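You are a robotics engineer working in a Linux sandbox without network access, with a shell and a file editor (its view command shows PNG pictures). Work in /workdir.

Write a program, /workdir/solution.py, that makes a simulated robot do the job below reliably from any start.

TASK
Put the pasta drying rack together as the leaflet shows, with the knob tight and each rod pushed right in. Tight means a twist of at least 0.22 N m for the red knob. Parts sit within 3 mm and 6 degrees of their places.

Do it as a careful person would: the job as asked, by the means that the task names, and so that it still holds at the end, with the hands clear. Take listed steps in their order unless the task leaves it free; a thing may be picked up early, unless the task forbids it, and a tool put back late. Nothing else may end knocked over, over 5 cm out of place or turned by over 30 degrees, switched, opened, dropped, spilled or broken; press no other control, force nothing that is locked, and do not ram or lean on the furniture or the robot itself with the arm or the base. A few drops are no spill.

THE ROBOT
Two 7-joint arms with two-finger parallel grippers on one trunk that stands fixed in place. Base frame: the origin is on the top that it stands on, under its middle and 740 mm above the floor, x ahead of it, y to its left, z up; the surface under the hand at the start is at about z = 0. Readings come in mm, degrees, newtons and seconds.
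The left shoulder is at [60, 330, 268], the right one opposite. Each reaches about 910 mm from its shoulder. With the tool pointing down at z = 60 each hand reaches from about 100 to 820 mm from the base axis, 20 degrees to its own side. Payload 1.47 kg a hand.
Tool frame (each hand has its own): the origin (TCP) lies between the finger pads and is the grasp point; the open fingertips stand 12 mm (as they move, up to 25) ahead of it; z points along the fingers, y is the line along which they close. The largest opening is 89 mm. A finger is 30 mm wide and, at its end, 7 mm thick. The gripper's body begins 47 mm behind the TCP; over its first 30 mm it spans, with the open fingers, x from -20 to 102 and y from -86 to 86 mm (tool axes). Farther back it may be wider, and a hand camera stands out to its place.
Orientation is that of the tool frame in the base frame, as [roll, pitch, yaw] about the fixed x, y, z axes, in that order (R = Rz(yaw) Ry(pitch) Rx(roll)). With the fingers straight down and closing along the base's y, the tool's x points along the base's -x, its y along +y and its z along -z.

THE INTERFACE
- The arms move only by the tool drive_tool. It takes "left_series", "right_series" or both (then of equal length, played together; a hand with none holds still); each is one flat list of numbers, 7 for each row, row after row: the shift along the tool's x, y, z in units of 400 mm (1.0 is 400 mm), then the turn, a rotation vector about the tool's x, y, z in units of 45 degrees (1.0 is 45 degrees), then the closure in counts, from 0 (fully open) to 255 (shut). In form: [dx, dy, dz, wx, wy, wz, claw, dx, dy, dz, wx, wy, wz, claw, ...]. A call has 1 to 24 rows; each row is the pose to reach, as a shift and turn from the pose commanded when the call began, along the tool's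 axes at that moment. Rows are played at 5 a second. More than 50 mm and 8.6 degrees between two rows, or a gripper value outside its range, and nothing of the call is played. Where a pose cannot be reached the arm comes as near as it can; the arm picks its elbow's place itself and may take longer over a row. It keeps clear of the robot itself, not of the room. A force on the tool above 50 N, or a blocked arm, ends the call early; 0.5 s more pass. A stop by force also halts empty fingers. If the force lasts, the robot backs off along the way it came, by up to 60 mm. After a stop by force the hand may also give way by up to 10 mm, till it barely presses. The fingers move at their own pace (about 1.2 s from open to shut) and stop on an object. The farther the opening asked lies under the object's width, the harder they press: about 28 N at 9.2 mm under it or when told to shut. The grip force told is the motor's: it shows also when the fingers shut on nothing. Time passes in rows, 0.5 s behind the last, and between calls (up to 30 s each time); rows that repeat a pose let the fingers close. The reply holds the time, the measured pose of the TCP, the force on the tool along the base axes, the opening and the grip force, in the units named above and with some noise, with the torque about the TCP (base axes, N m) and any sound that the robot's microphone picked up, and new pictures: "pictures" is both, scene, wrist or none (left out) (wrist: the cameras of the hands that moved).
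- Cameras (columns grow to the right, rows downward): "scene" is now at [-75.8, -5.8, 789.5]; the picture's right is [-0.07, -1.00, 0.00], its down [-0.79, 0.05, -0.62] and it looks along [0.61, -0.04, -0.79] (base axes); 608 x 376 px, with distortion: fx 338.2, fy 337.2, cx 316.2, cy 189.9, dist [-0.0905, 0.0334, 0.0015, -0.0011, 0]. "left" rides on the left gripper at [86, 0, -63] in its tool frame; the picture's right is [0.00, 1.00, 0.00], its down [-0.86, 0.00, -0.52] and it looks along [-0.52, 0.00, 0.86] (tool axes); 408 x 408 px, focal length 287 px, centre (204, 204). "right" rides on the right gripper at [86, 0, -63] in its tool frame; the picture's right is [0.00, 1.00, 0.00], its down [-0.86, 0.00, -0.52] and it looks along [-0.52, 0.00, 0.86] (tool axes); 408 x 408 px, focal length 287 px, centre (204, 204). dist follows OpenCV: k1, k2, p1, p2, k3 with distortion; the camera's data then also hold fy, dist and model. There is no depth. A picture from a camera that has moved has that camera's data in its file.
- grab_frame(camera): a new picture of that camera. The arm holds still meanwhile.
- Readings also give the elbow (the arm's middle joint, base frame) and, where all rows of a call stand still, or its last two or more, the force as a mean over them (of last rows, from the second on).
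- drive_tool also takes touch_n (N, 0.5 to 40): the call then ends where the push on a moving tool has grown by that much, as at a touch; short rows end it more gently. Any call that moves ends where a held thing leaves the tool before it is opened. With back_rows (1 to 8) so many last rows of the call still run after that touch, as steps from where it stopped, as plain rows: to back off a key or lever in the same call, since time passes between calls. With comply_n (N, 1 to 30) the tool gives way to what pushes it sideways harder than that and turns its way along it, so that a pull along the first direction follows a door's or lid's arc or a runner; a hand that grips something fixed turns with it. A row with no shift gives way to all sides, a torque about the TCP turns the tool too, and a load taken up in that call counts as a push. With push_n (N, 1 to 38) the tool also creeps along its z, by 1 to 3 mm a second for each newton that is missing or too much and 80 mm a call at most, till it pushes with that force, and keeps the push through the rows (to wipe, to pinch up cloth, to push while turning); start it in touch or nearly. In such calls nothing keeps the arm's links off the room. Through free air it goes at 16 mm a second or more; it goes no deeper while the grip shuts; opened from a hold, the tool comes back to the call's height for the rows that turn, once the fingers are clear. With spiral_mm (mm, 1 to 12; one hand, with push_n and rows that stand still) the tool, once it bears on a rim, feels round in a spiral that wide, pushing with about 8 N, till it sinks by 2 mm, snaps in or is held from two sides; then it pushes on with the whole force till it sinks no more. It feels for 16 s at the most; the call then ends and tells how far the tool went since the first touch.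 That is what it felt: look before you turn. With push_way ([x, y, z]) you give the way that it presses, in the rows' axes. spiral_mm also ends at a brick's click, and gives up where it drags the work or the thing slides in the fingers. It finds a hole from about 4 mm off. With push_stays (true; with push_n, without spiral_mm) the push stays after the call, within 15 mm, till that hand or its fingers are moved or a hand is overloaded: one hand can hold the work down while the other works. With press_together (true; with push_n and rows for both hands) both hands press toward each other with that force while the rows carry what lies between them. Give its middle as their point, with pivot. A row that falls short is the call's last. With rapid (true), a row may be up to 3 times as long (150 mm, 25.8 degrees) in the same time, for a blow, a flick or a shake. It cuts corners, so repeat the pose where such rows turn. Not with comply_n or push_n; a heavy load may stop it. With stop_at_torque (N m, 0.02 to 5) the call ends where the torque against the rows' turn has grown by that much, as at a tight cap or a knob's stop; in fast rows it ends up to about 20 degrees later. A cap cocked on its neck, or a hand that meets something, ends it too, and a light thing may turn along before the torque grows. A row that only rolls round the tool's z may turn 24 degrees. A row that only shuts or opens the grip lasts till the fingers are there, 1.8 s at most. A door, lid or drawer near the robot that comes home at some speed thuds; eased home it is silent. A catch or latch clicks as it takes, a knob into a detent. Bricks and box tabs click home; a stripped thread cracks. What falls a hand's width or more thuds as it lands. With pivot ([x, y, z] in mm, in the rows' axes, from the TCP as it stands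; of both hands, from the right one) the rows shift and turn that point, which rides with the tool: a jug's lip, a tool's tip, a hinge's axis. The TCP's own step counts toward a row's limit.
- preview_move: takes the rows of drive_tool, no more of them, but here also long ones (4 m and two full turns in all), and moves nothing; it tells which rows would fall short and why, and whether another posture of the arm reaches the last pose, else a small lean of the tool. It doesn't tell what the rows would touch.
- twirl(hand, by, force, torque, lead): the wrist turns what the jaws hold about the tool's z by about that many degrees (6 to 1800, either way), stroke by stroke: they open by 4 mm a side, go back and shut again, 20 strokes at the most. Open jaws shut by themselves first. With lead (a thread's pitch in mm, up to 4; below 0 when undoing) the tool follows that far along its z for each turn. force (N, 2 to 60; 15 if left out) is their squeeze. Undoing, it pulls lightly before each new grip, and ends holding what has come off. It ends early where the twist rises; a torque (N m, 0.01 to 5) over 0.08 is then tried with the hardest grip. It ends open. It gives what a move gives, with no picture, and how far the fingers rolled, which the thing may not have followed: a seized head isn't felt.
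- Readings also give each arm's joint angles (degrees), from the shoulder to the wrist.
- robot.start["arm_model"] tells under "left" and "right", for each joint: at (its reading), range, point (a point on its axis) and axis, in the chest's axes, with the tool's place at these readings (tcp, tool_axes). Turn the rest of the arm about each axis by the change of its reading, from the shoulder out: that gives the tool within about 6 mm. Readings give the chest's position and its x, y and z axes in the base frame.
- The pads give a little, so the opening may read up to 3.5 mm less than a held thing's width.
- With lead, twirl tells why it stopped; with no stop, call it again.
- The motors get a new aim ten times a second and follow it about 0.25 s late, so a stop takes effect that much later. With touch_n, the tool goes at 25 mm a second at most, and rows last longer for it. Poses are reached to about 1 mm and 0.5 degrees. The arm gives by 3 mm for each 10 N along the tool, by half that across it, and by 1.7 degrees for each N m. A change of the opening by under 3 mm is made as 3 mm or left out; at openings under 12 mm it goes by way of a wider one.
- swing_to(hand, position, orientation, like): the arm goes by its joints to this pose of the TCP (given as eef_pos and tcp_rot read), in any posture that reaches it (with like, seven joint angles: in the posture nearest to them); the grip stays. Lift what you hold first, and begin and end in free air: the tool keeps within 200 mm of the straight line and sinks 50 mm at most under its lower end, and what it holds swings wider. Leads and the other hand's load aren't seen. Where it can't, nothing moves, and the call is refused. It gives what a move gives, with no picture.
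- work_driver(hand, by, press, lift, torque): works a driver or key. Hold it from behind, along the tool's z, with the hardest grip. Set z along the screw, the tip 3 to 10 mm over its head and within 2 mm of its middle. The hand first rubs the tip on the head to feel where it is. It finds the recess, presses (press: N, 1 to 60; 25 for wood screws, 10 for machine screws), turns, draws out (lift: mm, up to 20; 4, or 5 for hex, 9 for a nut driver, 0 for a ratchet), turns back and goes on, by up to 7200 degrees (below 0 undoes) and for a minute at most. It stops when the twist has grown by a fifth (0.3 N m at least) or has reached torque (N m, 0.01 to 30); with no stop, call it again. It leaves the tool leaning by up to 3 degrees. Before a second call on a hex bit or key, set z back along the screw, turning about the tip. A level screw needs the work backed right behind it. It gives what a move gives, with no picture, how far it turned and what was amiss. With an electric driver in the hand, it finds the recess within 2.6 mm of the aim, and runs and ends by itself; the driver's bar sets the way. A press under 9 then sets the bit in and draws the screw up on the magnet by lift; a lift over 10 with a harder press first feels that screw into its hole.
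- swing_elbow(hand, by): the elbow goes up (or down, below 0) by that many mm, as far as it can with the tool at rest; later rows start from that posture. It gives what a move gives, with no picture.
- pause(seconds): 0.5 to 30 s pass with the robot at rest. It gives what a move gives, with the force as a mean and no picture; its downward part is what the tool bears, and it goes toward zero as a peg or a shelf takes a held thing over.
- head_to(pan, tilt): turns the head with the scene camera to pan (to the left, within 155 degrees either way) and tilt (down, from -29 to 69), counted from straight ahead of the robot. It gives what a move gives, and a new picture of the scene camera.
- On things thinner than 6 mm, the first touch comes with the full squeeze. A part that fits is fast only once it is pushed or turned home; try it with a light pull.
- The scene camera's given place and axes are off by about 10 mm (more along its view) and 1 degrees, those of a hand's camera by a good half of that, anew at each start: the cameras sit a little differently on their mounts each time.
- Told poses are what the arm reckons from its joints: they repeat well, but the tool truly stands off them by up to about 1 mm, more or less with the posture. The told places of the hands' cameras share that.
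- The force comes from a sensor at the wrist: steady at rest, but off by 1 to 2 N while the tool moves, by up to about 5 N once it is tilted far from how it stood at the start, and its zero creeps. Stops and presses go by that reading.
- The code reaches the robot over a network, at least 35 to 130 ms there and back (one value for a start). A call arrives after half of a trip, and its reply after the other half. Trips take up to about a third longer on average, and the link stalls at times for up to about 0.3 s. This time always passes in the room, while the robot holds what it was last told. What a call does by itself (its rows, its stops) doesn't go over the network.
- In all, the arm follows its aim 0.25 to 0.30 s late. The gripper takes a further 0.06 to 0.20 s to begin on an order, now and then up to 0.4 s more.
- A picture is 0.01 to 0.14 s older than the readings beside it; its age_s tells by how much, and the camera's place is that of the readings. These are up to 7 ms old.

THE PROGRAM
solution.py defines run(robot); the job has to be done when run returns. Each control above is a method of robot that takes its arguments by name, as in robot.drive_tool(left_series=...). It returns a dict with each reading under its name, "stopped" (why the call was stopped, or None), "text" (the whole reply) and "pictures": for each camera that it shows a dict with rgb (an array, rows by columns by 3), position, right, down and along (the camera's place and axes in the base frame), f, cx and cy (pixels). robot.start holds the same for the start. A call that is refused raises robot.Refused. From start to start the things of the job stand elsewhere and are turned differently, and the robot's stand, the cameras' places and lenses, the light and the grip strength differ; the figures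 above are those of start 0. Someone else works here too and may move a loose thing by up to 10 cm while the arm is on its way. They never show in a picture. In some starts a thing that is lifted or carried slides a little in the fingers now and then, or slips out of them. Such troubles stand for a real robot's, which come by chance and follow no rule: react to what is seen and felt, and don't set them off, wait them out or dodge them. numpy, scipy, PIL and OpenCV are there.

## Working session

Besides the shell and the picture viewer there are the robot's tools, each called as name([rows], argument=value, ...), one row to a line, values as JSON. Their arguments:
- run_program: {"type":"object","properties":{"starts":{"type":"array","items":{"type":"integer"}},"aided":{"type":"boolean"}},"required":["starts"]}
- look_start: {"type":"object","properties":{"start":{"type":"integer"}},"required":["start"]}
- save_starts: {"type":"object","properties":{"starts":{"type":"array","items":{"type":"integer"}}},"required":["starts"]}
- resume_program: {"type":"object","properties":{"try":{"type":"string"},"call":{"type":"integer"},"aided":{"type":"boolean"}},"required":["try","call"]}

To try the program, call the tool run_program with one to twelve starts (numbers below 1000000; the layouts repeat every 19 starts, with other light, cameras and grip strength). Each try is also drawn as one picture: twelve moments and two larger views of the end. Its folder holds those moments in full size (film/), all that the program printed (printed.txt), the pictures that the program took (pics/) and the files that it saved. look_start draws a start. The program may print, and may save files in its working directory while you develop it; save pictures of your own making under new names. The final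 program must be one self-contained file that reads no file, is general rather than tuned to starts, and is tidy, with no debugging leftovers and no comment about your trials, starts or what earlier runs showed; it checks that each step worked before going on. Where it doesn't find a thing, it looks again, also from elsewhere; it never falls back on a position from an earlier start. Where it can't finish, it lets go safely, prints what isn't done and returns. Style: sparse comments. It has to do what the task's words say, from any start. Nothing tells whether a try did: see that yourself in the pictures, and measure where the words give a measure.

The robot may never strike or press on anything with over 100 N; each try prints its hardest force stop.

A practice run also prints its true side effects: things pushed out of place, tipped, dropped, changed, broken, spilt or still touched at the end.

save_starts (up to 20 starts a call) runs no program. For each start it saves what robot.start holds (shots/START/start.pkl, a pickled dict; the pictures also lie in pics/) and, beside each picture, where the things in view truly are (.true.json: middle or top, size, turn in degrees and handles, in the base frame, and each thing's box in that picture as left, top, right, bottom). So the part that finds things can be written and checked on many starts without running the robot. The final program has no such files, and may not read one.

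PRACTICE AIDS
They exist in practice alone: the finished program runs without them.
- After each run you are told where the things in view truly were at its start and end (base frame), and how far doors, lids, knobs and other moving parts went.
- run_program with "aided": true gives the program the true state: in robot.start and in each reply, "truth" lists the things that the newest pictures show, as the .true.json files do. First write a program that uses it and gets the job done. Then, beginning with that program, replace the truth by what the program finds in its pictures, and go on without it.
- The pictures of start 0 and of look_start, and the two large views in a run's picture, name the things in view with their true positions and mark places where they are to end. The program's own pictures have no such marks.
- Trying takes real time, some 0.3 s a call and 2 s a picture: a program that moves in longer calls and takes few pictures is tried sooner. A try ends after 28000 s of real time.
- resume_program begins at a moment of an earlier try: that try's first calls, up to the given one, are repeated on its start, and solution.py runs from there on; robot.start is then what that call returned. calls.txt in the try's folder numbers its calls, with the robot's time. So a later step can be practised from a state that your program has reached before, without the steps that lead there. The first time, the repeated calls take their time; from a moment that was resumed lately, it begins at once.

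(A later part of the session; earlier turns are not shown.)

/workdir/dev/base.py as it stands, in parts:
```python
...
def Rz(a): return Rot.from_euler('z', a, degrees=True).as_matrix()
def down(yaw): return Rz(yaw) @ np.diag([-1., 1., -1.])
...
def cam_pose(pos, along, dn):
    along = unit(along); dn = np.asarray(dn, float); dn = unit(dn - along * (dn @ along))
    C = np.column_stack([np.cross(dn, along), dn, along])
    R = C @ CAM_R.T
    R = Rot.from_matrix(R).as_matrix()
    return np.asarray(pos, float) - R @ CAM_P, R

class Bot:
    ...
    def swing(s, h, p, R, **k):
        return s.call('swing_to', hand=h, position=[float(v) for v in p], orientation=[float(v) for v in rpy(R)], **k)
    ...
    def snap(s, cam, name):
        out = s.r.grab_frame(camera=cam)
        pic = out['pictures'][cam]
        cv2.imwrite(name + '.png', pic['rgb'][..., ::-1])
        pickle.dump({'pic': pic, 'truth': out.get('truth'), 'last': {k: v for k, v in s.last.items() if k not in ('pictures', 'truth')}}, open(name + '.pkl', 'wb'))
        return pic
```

View /workdir/runs/002_start0/film.png

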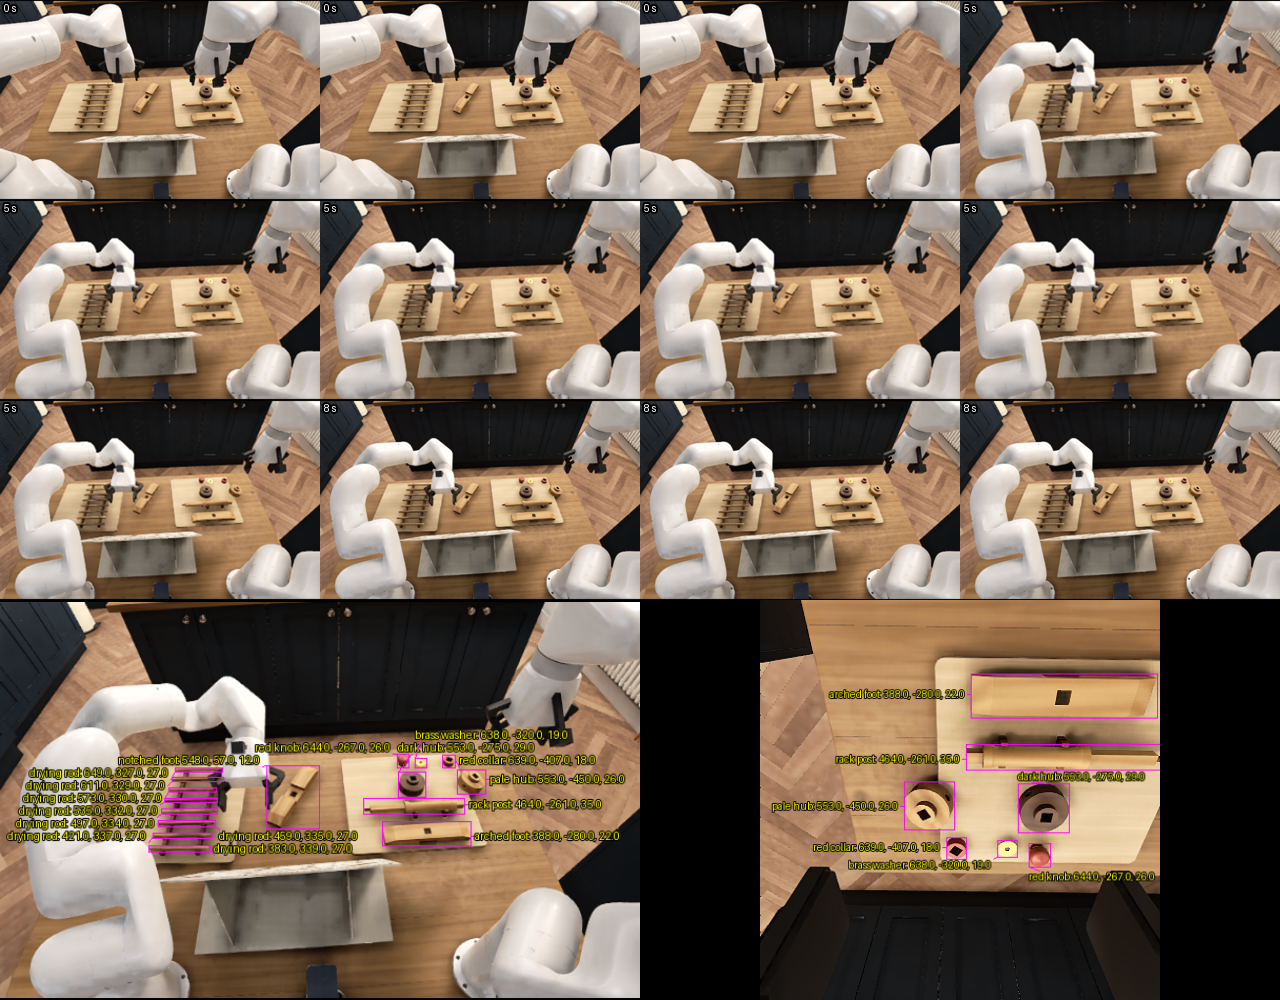

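```bash
cd /workdir && cat > dev/sheet.py <<'EOF'
import sys, cv2, numpy as np
# usage: sheet.py out cols scale files...
out, cols, sc = sys.argv[1], int(sys.argv[2]), float(sys.argv[3])
ims = [cv2.resize(cv2.imread(f), None, fx=sc, fy=sc, interpolation=cv2.INTER_CUBIC if sc > 1 else cv2.INTER_AREA) for f in sys.argv[4:]]
for im, f in zip(ims, sys.argv[4:]):
    cv2.putText(im, f.split('/')[-1][:-4], (3, 12), cv2.FONT_HERSHEY_SIMPLEX, .45, (255, 255, 0), 1)
h = max(i.shape[0] for i in ims); w = max(i.shape[1] for i in ims)
rows = (len(ims) + cols - 1) // cols
W = np.zeros((rows * h, cols * w, 3), np.uint8)
for k, im in enumerate(ims):
    W[k // cols * h:k // cols * h + im.shape[0], k % cols * w:k % cols * w + im.shape[1]] = im
cv2.imwrite(out, W)
EOF
python3 dev/sheet.py /tmp/s.png 2 1.8 runs/002_start0/leaf[03].png
```

```text
(no output)
```

View /tmp/s.png

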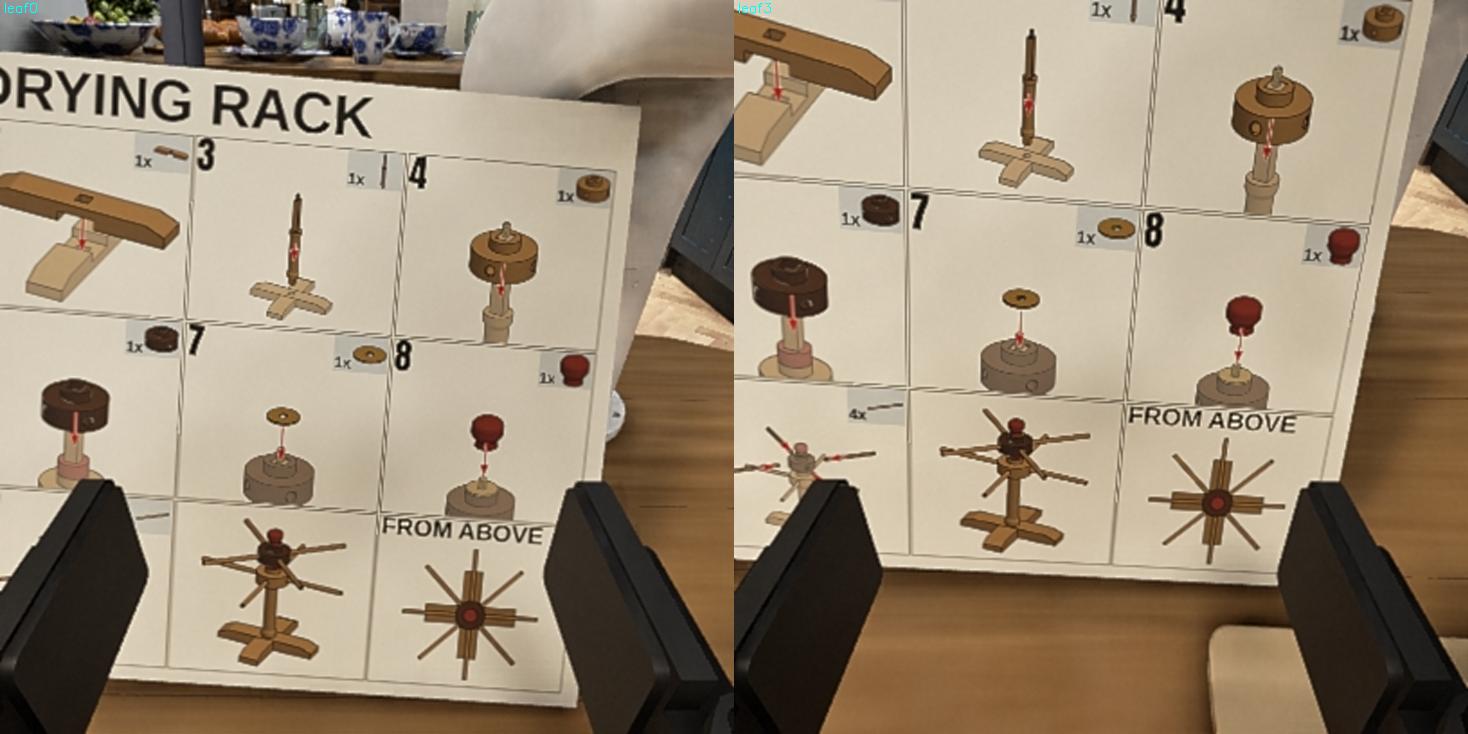

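```bash
cd /workdir && cat > dev/t1.py <<'EOF'
def run(robot):
    b = Bot(robot)
    b.swing('left', [450, 350, 330], down(0))
    k = 0
    for pos, al in [([520, 30, 360], [-1, 0, -.8]), ([420, -110, 290], [-1, 0, -.9]), ([400, -110, 230], [-1, 0, -.9]), ([400, 0, 230], [-1, 0, -.9]), ([420, 0, 290], [-1, 0, -.9]),
                    ([400, 110, 230], [-1, 0, -.9])]:
        p, R = cam_pose(pos, al, [0, 0, 1])
        try:
            o = b.swing('right', p, R)
            print(p, o['stopped'], o['right_joint angles'])
        except robot.Refused as e:
            print('refused', e); continue
        b.snap('right', f'leaf{k}'); k += 1
EOF
cat dev/base.py dev/t1.py > solution.py
```

```text
(no output)
```

run_program(starts=[0], aided=true)

```text
start 0: the program ran to its end; ended at 14 s after 13 calls; force stops 0; side effects: none; picture: runs/003_start0/film.png
truly, at the start (base frame, mm): notched foot middle [548.0, 57.0, 12.0], turned -29.0 degrees; arched foot middle [388.0, -280.0, 22.0], turned 90.0 degrees; rack post middle [464.0, -261.0, 35.0], turned -180.0 degrees; pale hub middle [553.0, -450.0, 26.0], turned -148.0 degrees; drying rod middle [649.0, 327.0, 27.0], turned -3.0 degrees; drying rod middle [611.0, 329.0, 27.0], turned -3.0 degrees; drying rod middle [573.0, 330.0, 27.0], turned -3.0 degrees; drying rod middle [535.0, 332.0, 27.0], turned -3.0 degrees; red collar middle [639.0, -407.0, 18.0], turned -35.0 degrees; dark hub middle [553.0, -275.0, 29.0], turned 90.0 degrees; drying rod middle [497.0, 334.0, 27.0], turned -3.0 degrees; drying rod middle [459.0, 335.0, 27.0], turned -3.0 degrees; drying rod middle [421.0, 337.0, 27.0], turned -3.0 degrees; drying rod middle [383.0, 339.0, 27.0], turned -3.0 degrees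; brass washer middle [638.0, -320.0, 19.0], turned 90.0 degrees; red knob middle [644.0, -267.0, 26.0], turned 100.0 degrees
truly, at the end (base frame, mm): notched foot middle [548.0, 57.0, 12.0], turned -29.0 degrees; arched foot middle [388.0, -280.0, 22.0], turned 90.0 degrees; rack post middle [464.0, -261.0, 35.0], turned -180.0 degrees; pale hub middle [553.0, -450.0, 26.0], turned -148.0 degrees; drying rod middle [649.0, 327.0, 27.0], turned -3.0 degrees; drying rod middle [611.0, 329.0, 27.0], turned -3.0 degrees; drying rod middle [573.0, 330.0, 27.0], turned -3.0 degrees; drying rod middle [535.0, 332.0, 27.0], turned -3.0 degrees; red collar middle [639.0, -407.0, 18.0], turned -35.0 degrees; dark hub middle [553.0, -275.0, 29.0], turned 90.0 degrees; drying rod middle [497.0, 334.0, 27.0], turned -3.0 degrees; drying rod middle [459.0, 335.0, 27.0], turned -3.0 degrees; drying rod middle [421.0, 337.0, 27.0], turned -3.0 degrees; drying rod middle [383.0, 339.0, 27.0], turned -3.0 degrees; brass washer middle [638.0, -320.0, 19.0], turned 90.0 degrees; red knob middle [644.0, -267.0, 26.0], turned 100.0 degrees
[417.5587883   30.         330.49071086] None [49.1, 20.9, -13.9, 72.6, 16.9, 103.5, 37.1]
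[ 319.44424929 -110.          254.59461907] None [33.1, -14.7, 0.7, 126.5, 9.5, 82.3, 31.4]
[ 299.44424929 -110.          194.59461907] None [33.7, -14.9, 2.2, 136.7, 10.8, 72.3, 31.2]
[299.44424929   0.         194.59461907] None [38.2, -1.1, 9.2, 122.9, 13.2, 70.3, 41.6]
[319.44424929   0.         254.59461907] None [36.9, -1.3, 8.3, 113.0, 12.2, 80.5, 42.0]
[299.44424929 110.         194.59461907] None [50.7, 14.9, 5.4, 103.4, 13.1, 71.9, 50.8]
```

```bash
cd /workdir && python3 dev/sheet.py /tmp/s.png 3 1.5 runs/003_start0/leaf?.png && python3 -c "
import cv2
cv2.imwrite('/tmp/s.png', cv2.imread('/tmp/s.png')[::-1,::-1])"
```

```text
(no output)
```

View /tmp/s.png

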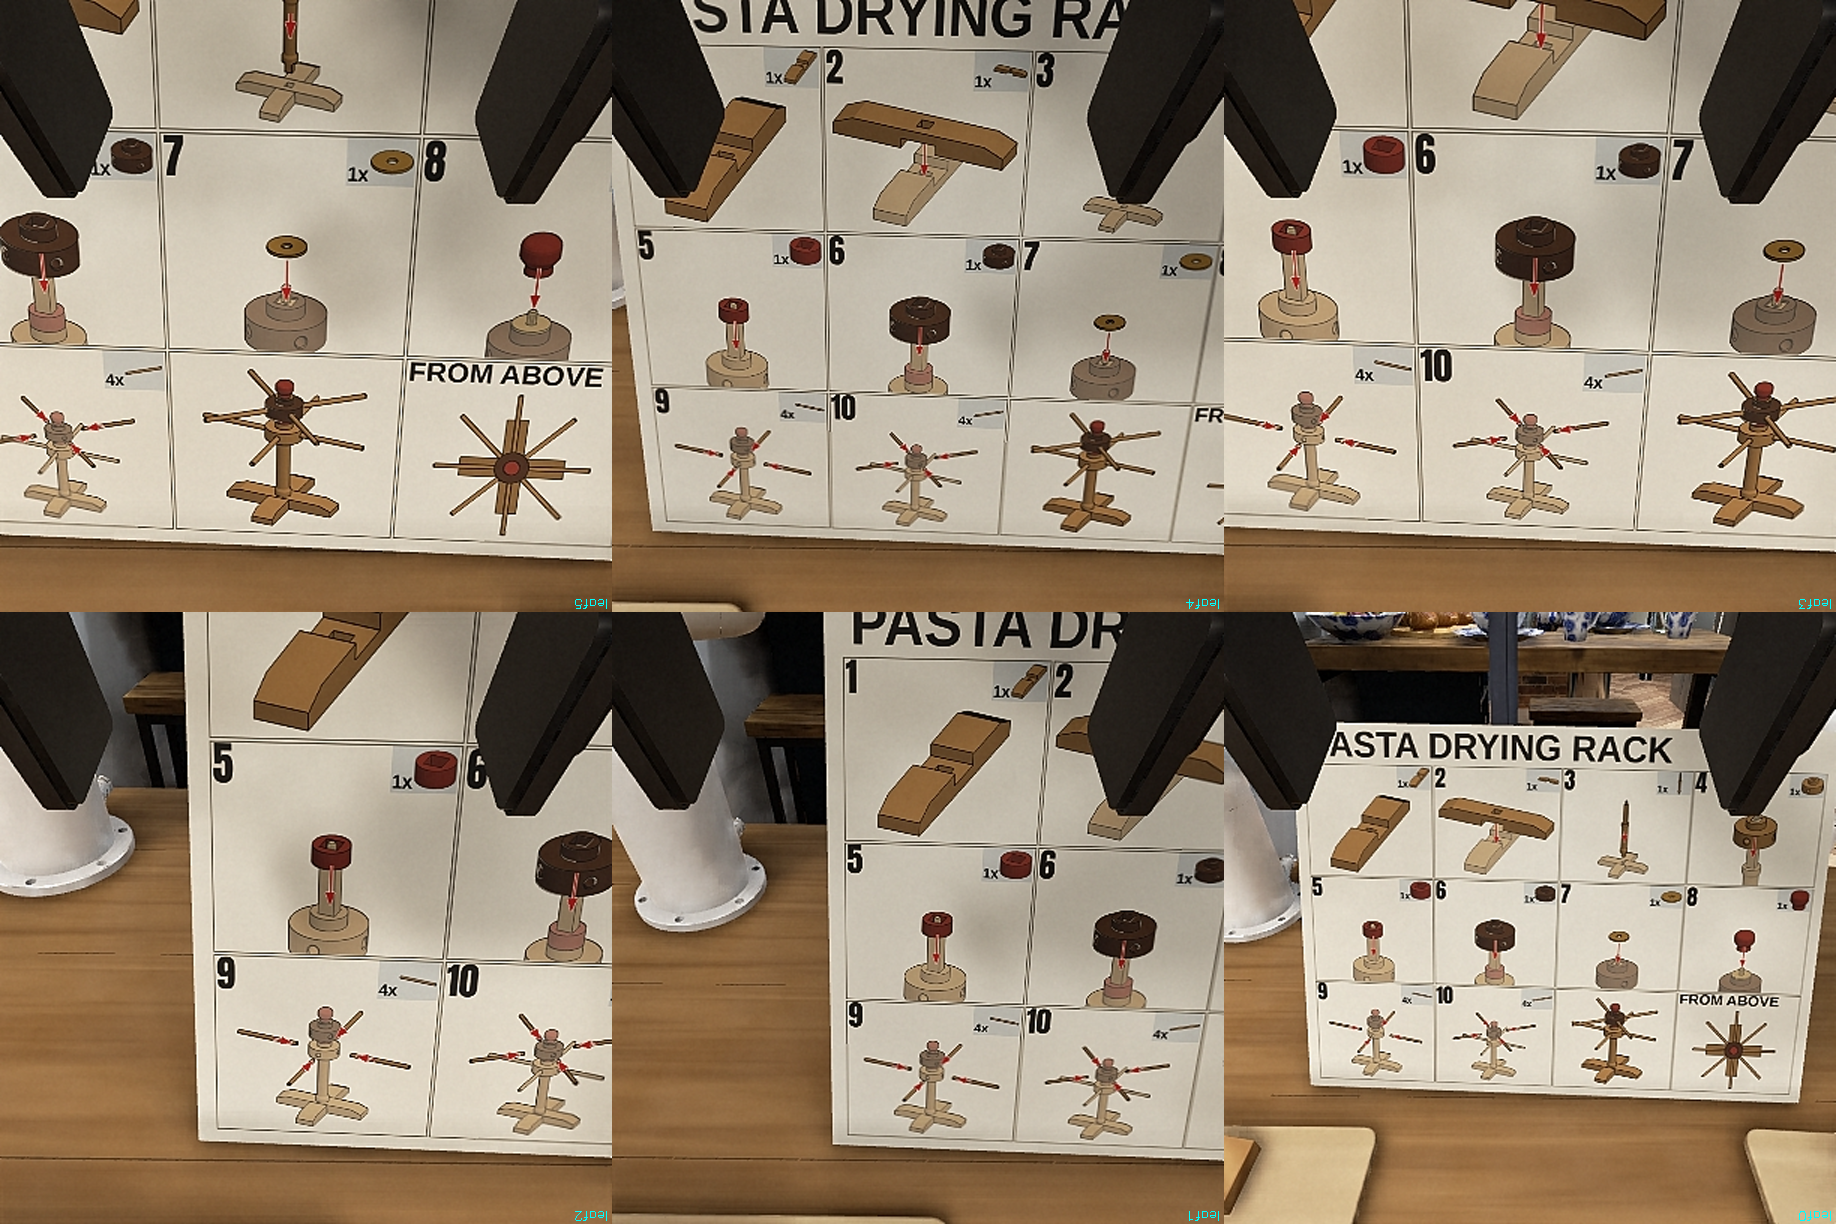

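```bash
cd /workdir && cat > dev/t1.py <<'EOF'
def look(b, h, tgt, dist, yaw, tilt, name):
    al = Rz(yaw) @ [np.sin(np.radians(tilt)), 0, -np.cos(np.radians(tilt))]
    dn = Rz(yaw) @ [np.cos(np.radians(tilt)), 0, np.sin(np.radians(tilt))]
    p, R = cam_pose(np.array(tgt) - al * dist, al, dn)
    try:
        o = b.swing(h, p, R)
        print(name, p.round(), o['stopped'], o[h + '_joint angles'])
    except robot_.Refused as e:
        print(name, 'refused', e); return
    b.snap(h, name)

def run(robot):
    global robot_
    robot_ = robot
    b = Bot(robot)
    b.swing('left', [450, 350, 330], down(0))
    look(b, 'right', [388, -280, 34], 190, 0, 0, 'arch_top')
    look(b, 'right', [464, -170, 50], 150, 0, 0, 'post_a')
    look(b, 'right', [464, -350, 50], 150, 0, 0, 'post_b')
    look(b, 'right', [553, -275, 48], 140, 0, 0, 'dark_top')
    look(b, 'right', [553, -385, 48], 140, 0, 0, 'pale_top')
    look(b, 'right', [645, -350, 26], 150, 0, 0, 'small_top')
    look(b, 'right', [663, -199, 42], 140, 0, 0, 'knob_top')
    look(b, 'right', [645, -350, 26], 160, 0, 50, 'small_obl')
    look(b, 'right', [663, -199, 26], 160, 0, 55, 'knob_obl')
    look(b, 'right', [553, -330, 30], 190, 0, 50, 'hubs_obl')
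    look(b, 'right', [464, -170, 35], 170, 0, 40, 'post_obl_a')
    look(b, 'right', [464, -370, 35], 170, 0, 40, 'post_obl_b')
    look(b, 'right', [388, -280, 22], 200, 180, 50, 'arch_obl')
    look(b, 'right', [464, -390, 35], 170, 90, 50, 'post_end_b')
    look(b, 'right', [638, -320, 19], 150, 90, 55, 'washer_obl')
    b.swing('right', [450, -350, 330], down(0))
    look(b, 'left', [548, 68, 24], 190, 0, 0, 'foot_top')
    look(b, 'left', [548, 68, 12], 150, 0, 0, 'foot_top2')
    look(b, 'left', [548, 68, 12], 190, -98, 55, 'foot_side')
    look(b, 'left', [440, 315, 27], 150, 0, 0, 'rods_top')
    look(b, 'left', [440, 315, 27], 190, -83, 55, 'rods_side')
    look(b, 'left', [500, 315, 27], 190, 0, 45, 'rods_obl')
    b.swing('left', [450, 350, 330], down(0))
EOF
cat dev/base.py dev/t1.py > solution.py
```

```text
(no output)
```

run_program(starts=[2], aided=true)

```text
start 2: the program ran to its end; ended at 51 s after 43 calls; force stops 0; side effects: pasta rack leaflet is still touched; picture: runs/004_start2/film.png
truly, at the start (base frame, mm): notched foot middle [548.0, 68.0, 12.0], turned -8.0 degrees; arched foot middle [388.0, -280.0, 22.0], turned 90.0 degrees; rack post middle [464.0, -261.0, 35.0], turned -180.0 degrees; pale hub middle [553.0, -385.0, 29.0], turned 90.0 degrees; drying rod middle [654.0, 342.0, 27.0], turned 7.0 degrees; drying rod middle [616.0, 338.0, 27.0], turned 7.0 degrees; drying rod middle [578.0, 333.0, 27.0], turned 7.0 degrees; drying rod middle [541.0, 329.0, 27.0], turned 7.0 degrees; red collar middle [656.0, -388.0, 18.0], turned 136.0 degrees; dark hub middle [553.0, -275.0, 29.0], turned 90.0 degrees; drying rod middle [503.0, 324.0, 27.0], turned 7.0 degrees; drying rod middle [465.0, 320.0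, 27.0], turned 7.0 degrees; drying rod middle [427.0, 315.0, 27.0], turned 7.0 degrees; drying rod middle [390.0, 311.0, 27.0], turned 7.0 degrees; brass washer middle [638.0, -320.0, 19.0], turned 90.0 degrees; red knob middle [663.0, -199.0, 26.0], turned -129.0 degrees
truly, at the end (base frame, mm): notched foot middle [548.0, 68.0, 12.0], turned -8.0 degrees; arched foot middle [388.0, -280.0, 22.0], turned 90.0 degrees; rack post middle [464.0, -261.0, 35.0], turned -180.0 degrees; pale hub middle [553.0, -385.0, 29.0], turned 90.0 degrees; drying rod middle [657.0, 353.0, 27.0], turned 8.0 degrees; drying rod middle [619.0, 348.0, 27.0], turned 8.0 degrees; drying rod middle [582.0, 342.0, 27.0], turned 8.0 degrees; drying rod middle [532.0, 425.0, 23.0], turned -14.0 degrees; red collar middle [656.0, -388.0, 18.0], turned 136.0 degrees; dark hub middle [553.0, -275.0, 29.0], turned 90.0 degrees; drying rod middle [506.0, 332.0, 27.0], turned 8.0 degrees; drying rod middle [465.0, 323.0, 30.0], turned -8.0 degrees; drying rod middle [431.0, 321.0, 27.0], turned 8.0 degrees; drying rod middle [394.0, 316.0, 27.0], turned 8.0 degrees; brass washer middle [638.0, -320.0, 19.0], turned 90.0 degrees; red knob middle [663.0, -199.0, 26.0], turned -129.0 degrees
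arch_top [ 429. -280.  126.] None [118.3, -53.4, -97.0, 113.2, -36.3, 94.6, -139.1]
post_a [ 505. -170.  102.] None [146.9, -61.8, -107.5, 89.6, -37.7, 96.2, -133.9]
post_b [ 505. -350.  102.] None [125.3, -59.7, -105.6, 94.9, -43.6, 100.7, -149.0]
dark_top [ 594. -275.   90.] None [151.9, -69.3, -112.5, 63.5, -45.8, 107.9, -150.0]
pale_top [ 594. -385.   90.] None [143.0, -68.9, -112.9, 62.9, -49.9, 110.2, -159.7]
small_top refused it found no way there; nothing moved
knob_top refused it found no way there; nothing moved
small_obl [ 624. -350.   97.] None [110.0, -55.3, -102.8, 117.4, -76.9, 50.7, -134.9]
knob_obl [ 636. -199.   95.] None [130.8, -53.9, -106.3, 114.3, -84.6, 51.2, -114.1]
hubs_obl [ 509. -330.  120.] None [85.9, -42.7, -86.0, 141.4, -70.8, 43.3, -131.0]
post_obl_a [ 449. -170.  116.] None [109.2, -33.6, -83.8, 139.9, -53.1, 48.9, -117.9]
post_obl_b [ 449. -370.  116.] None [71.3, -42.4, -77.8, 146.2, -57.0, 50.1, -145.6]
arch_obl [ 439. -280.  119.] None [19.3, 6.9, -13.2, 126.0, 4.0, 66.0, 3.9]
post_end_b [ 464. -419.  112.] None [-14.7, 4.4, -5.6, 132.3, 23.0, 52.6, 54.2]
washer_obl [ 638. -339.   82.] None [-14.3, 33.3, 6.6, 97.6, 24.5, 55.7, 66.3]
foot_top [589.  68. 116.] stopped (left hand): the arm was blocked (upper arm on something outside); the commanded pose is now the measured one [14.0, 62.6, 33.2, 38.0, -21.2, 109.7, -149.2]
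foot_top2 [589.  68.  64.] stopped (left hand): the arm was blocked (upper arm on something outside); the commanded pose is now the measured one [12.6, 64.7, 33.4, 38.6, -19.5, 107.4, -149.2]
foot_side [555. 119.  98.] None [37.8, 23.3, -24.5, 113.1, 44.2, 51.6, 67.1]
rods_top [481. 315.  79.] None [52.2, 47.6, -62.6, 103.5, 33.9, 88.7, 154.8]
rods_side [434. 366. 113.] None [0.6, -4.1, -17.3, 143.3, 30.6, 48.9, 58.3]
rods_obl [464. 315. 121.] None [-62.6, -23.9, 68.4, 149.9, 42.2, 31.6, 151.7]
```

```bash
cd /workdir/runs/004_start2 && python3 ../../dev/sheet.py /tmp/s.png 3 1.5 arch_top.png post_a.png post_b.png dark_top.png pale_top.png small_obl.png && python3 ../../dev/sheet.py /tmp/s2.png 3 1.5 knob_obl.png hubs_obl.png post_obl_a.png post_obl_b.png arch_obl.png post_end_b.png && python3 ../../dev/sheet.py /tmp/s3.png 3 1.5 washer_obl.png foot_top.png foot_side.png rods_top.png rods_side.png rods_obl.png
```

```text
(no output)
```

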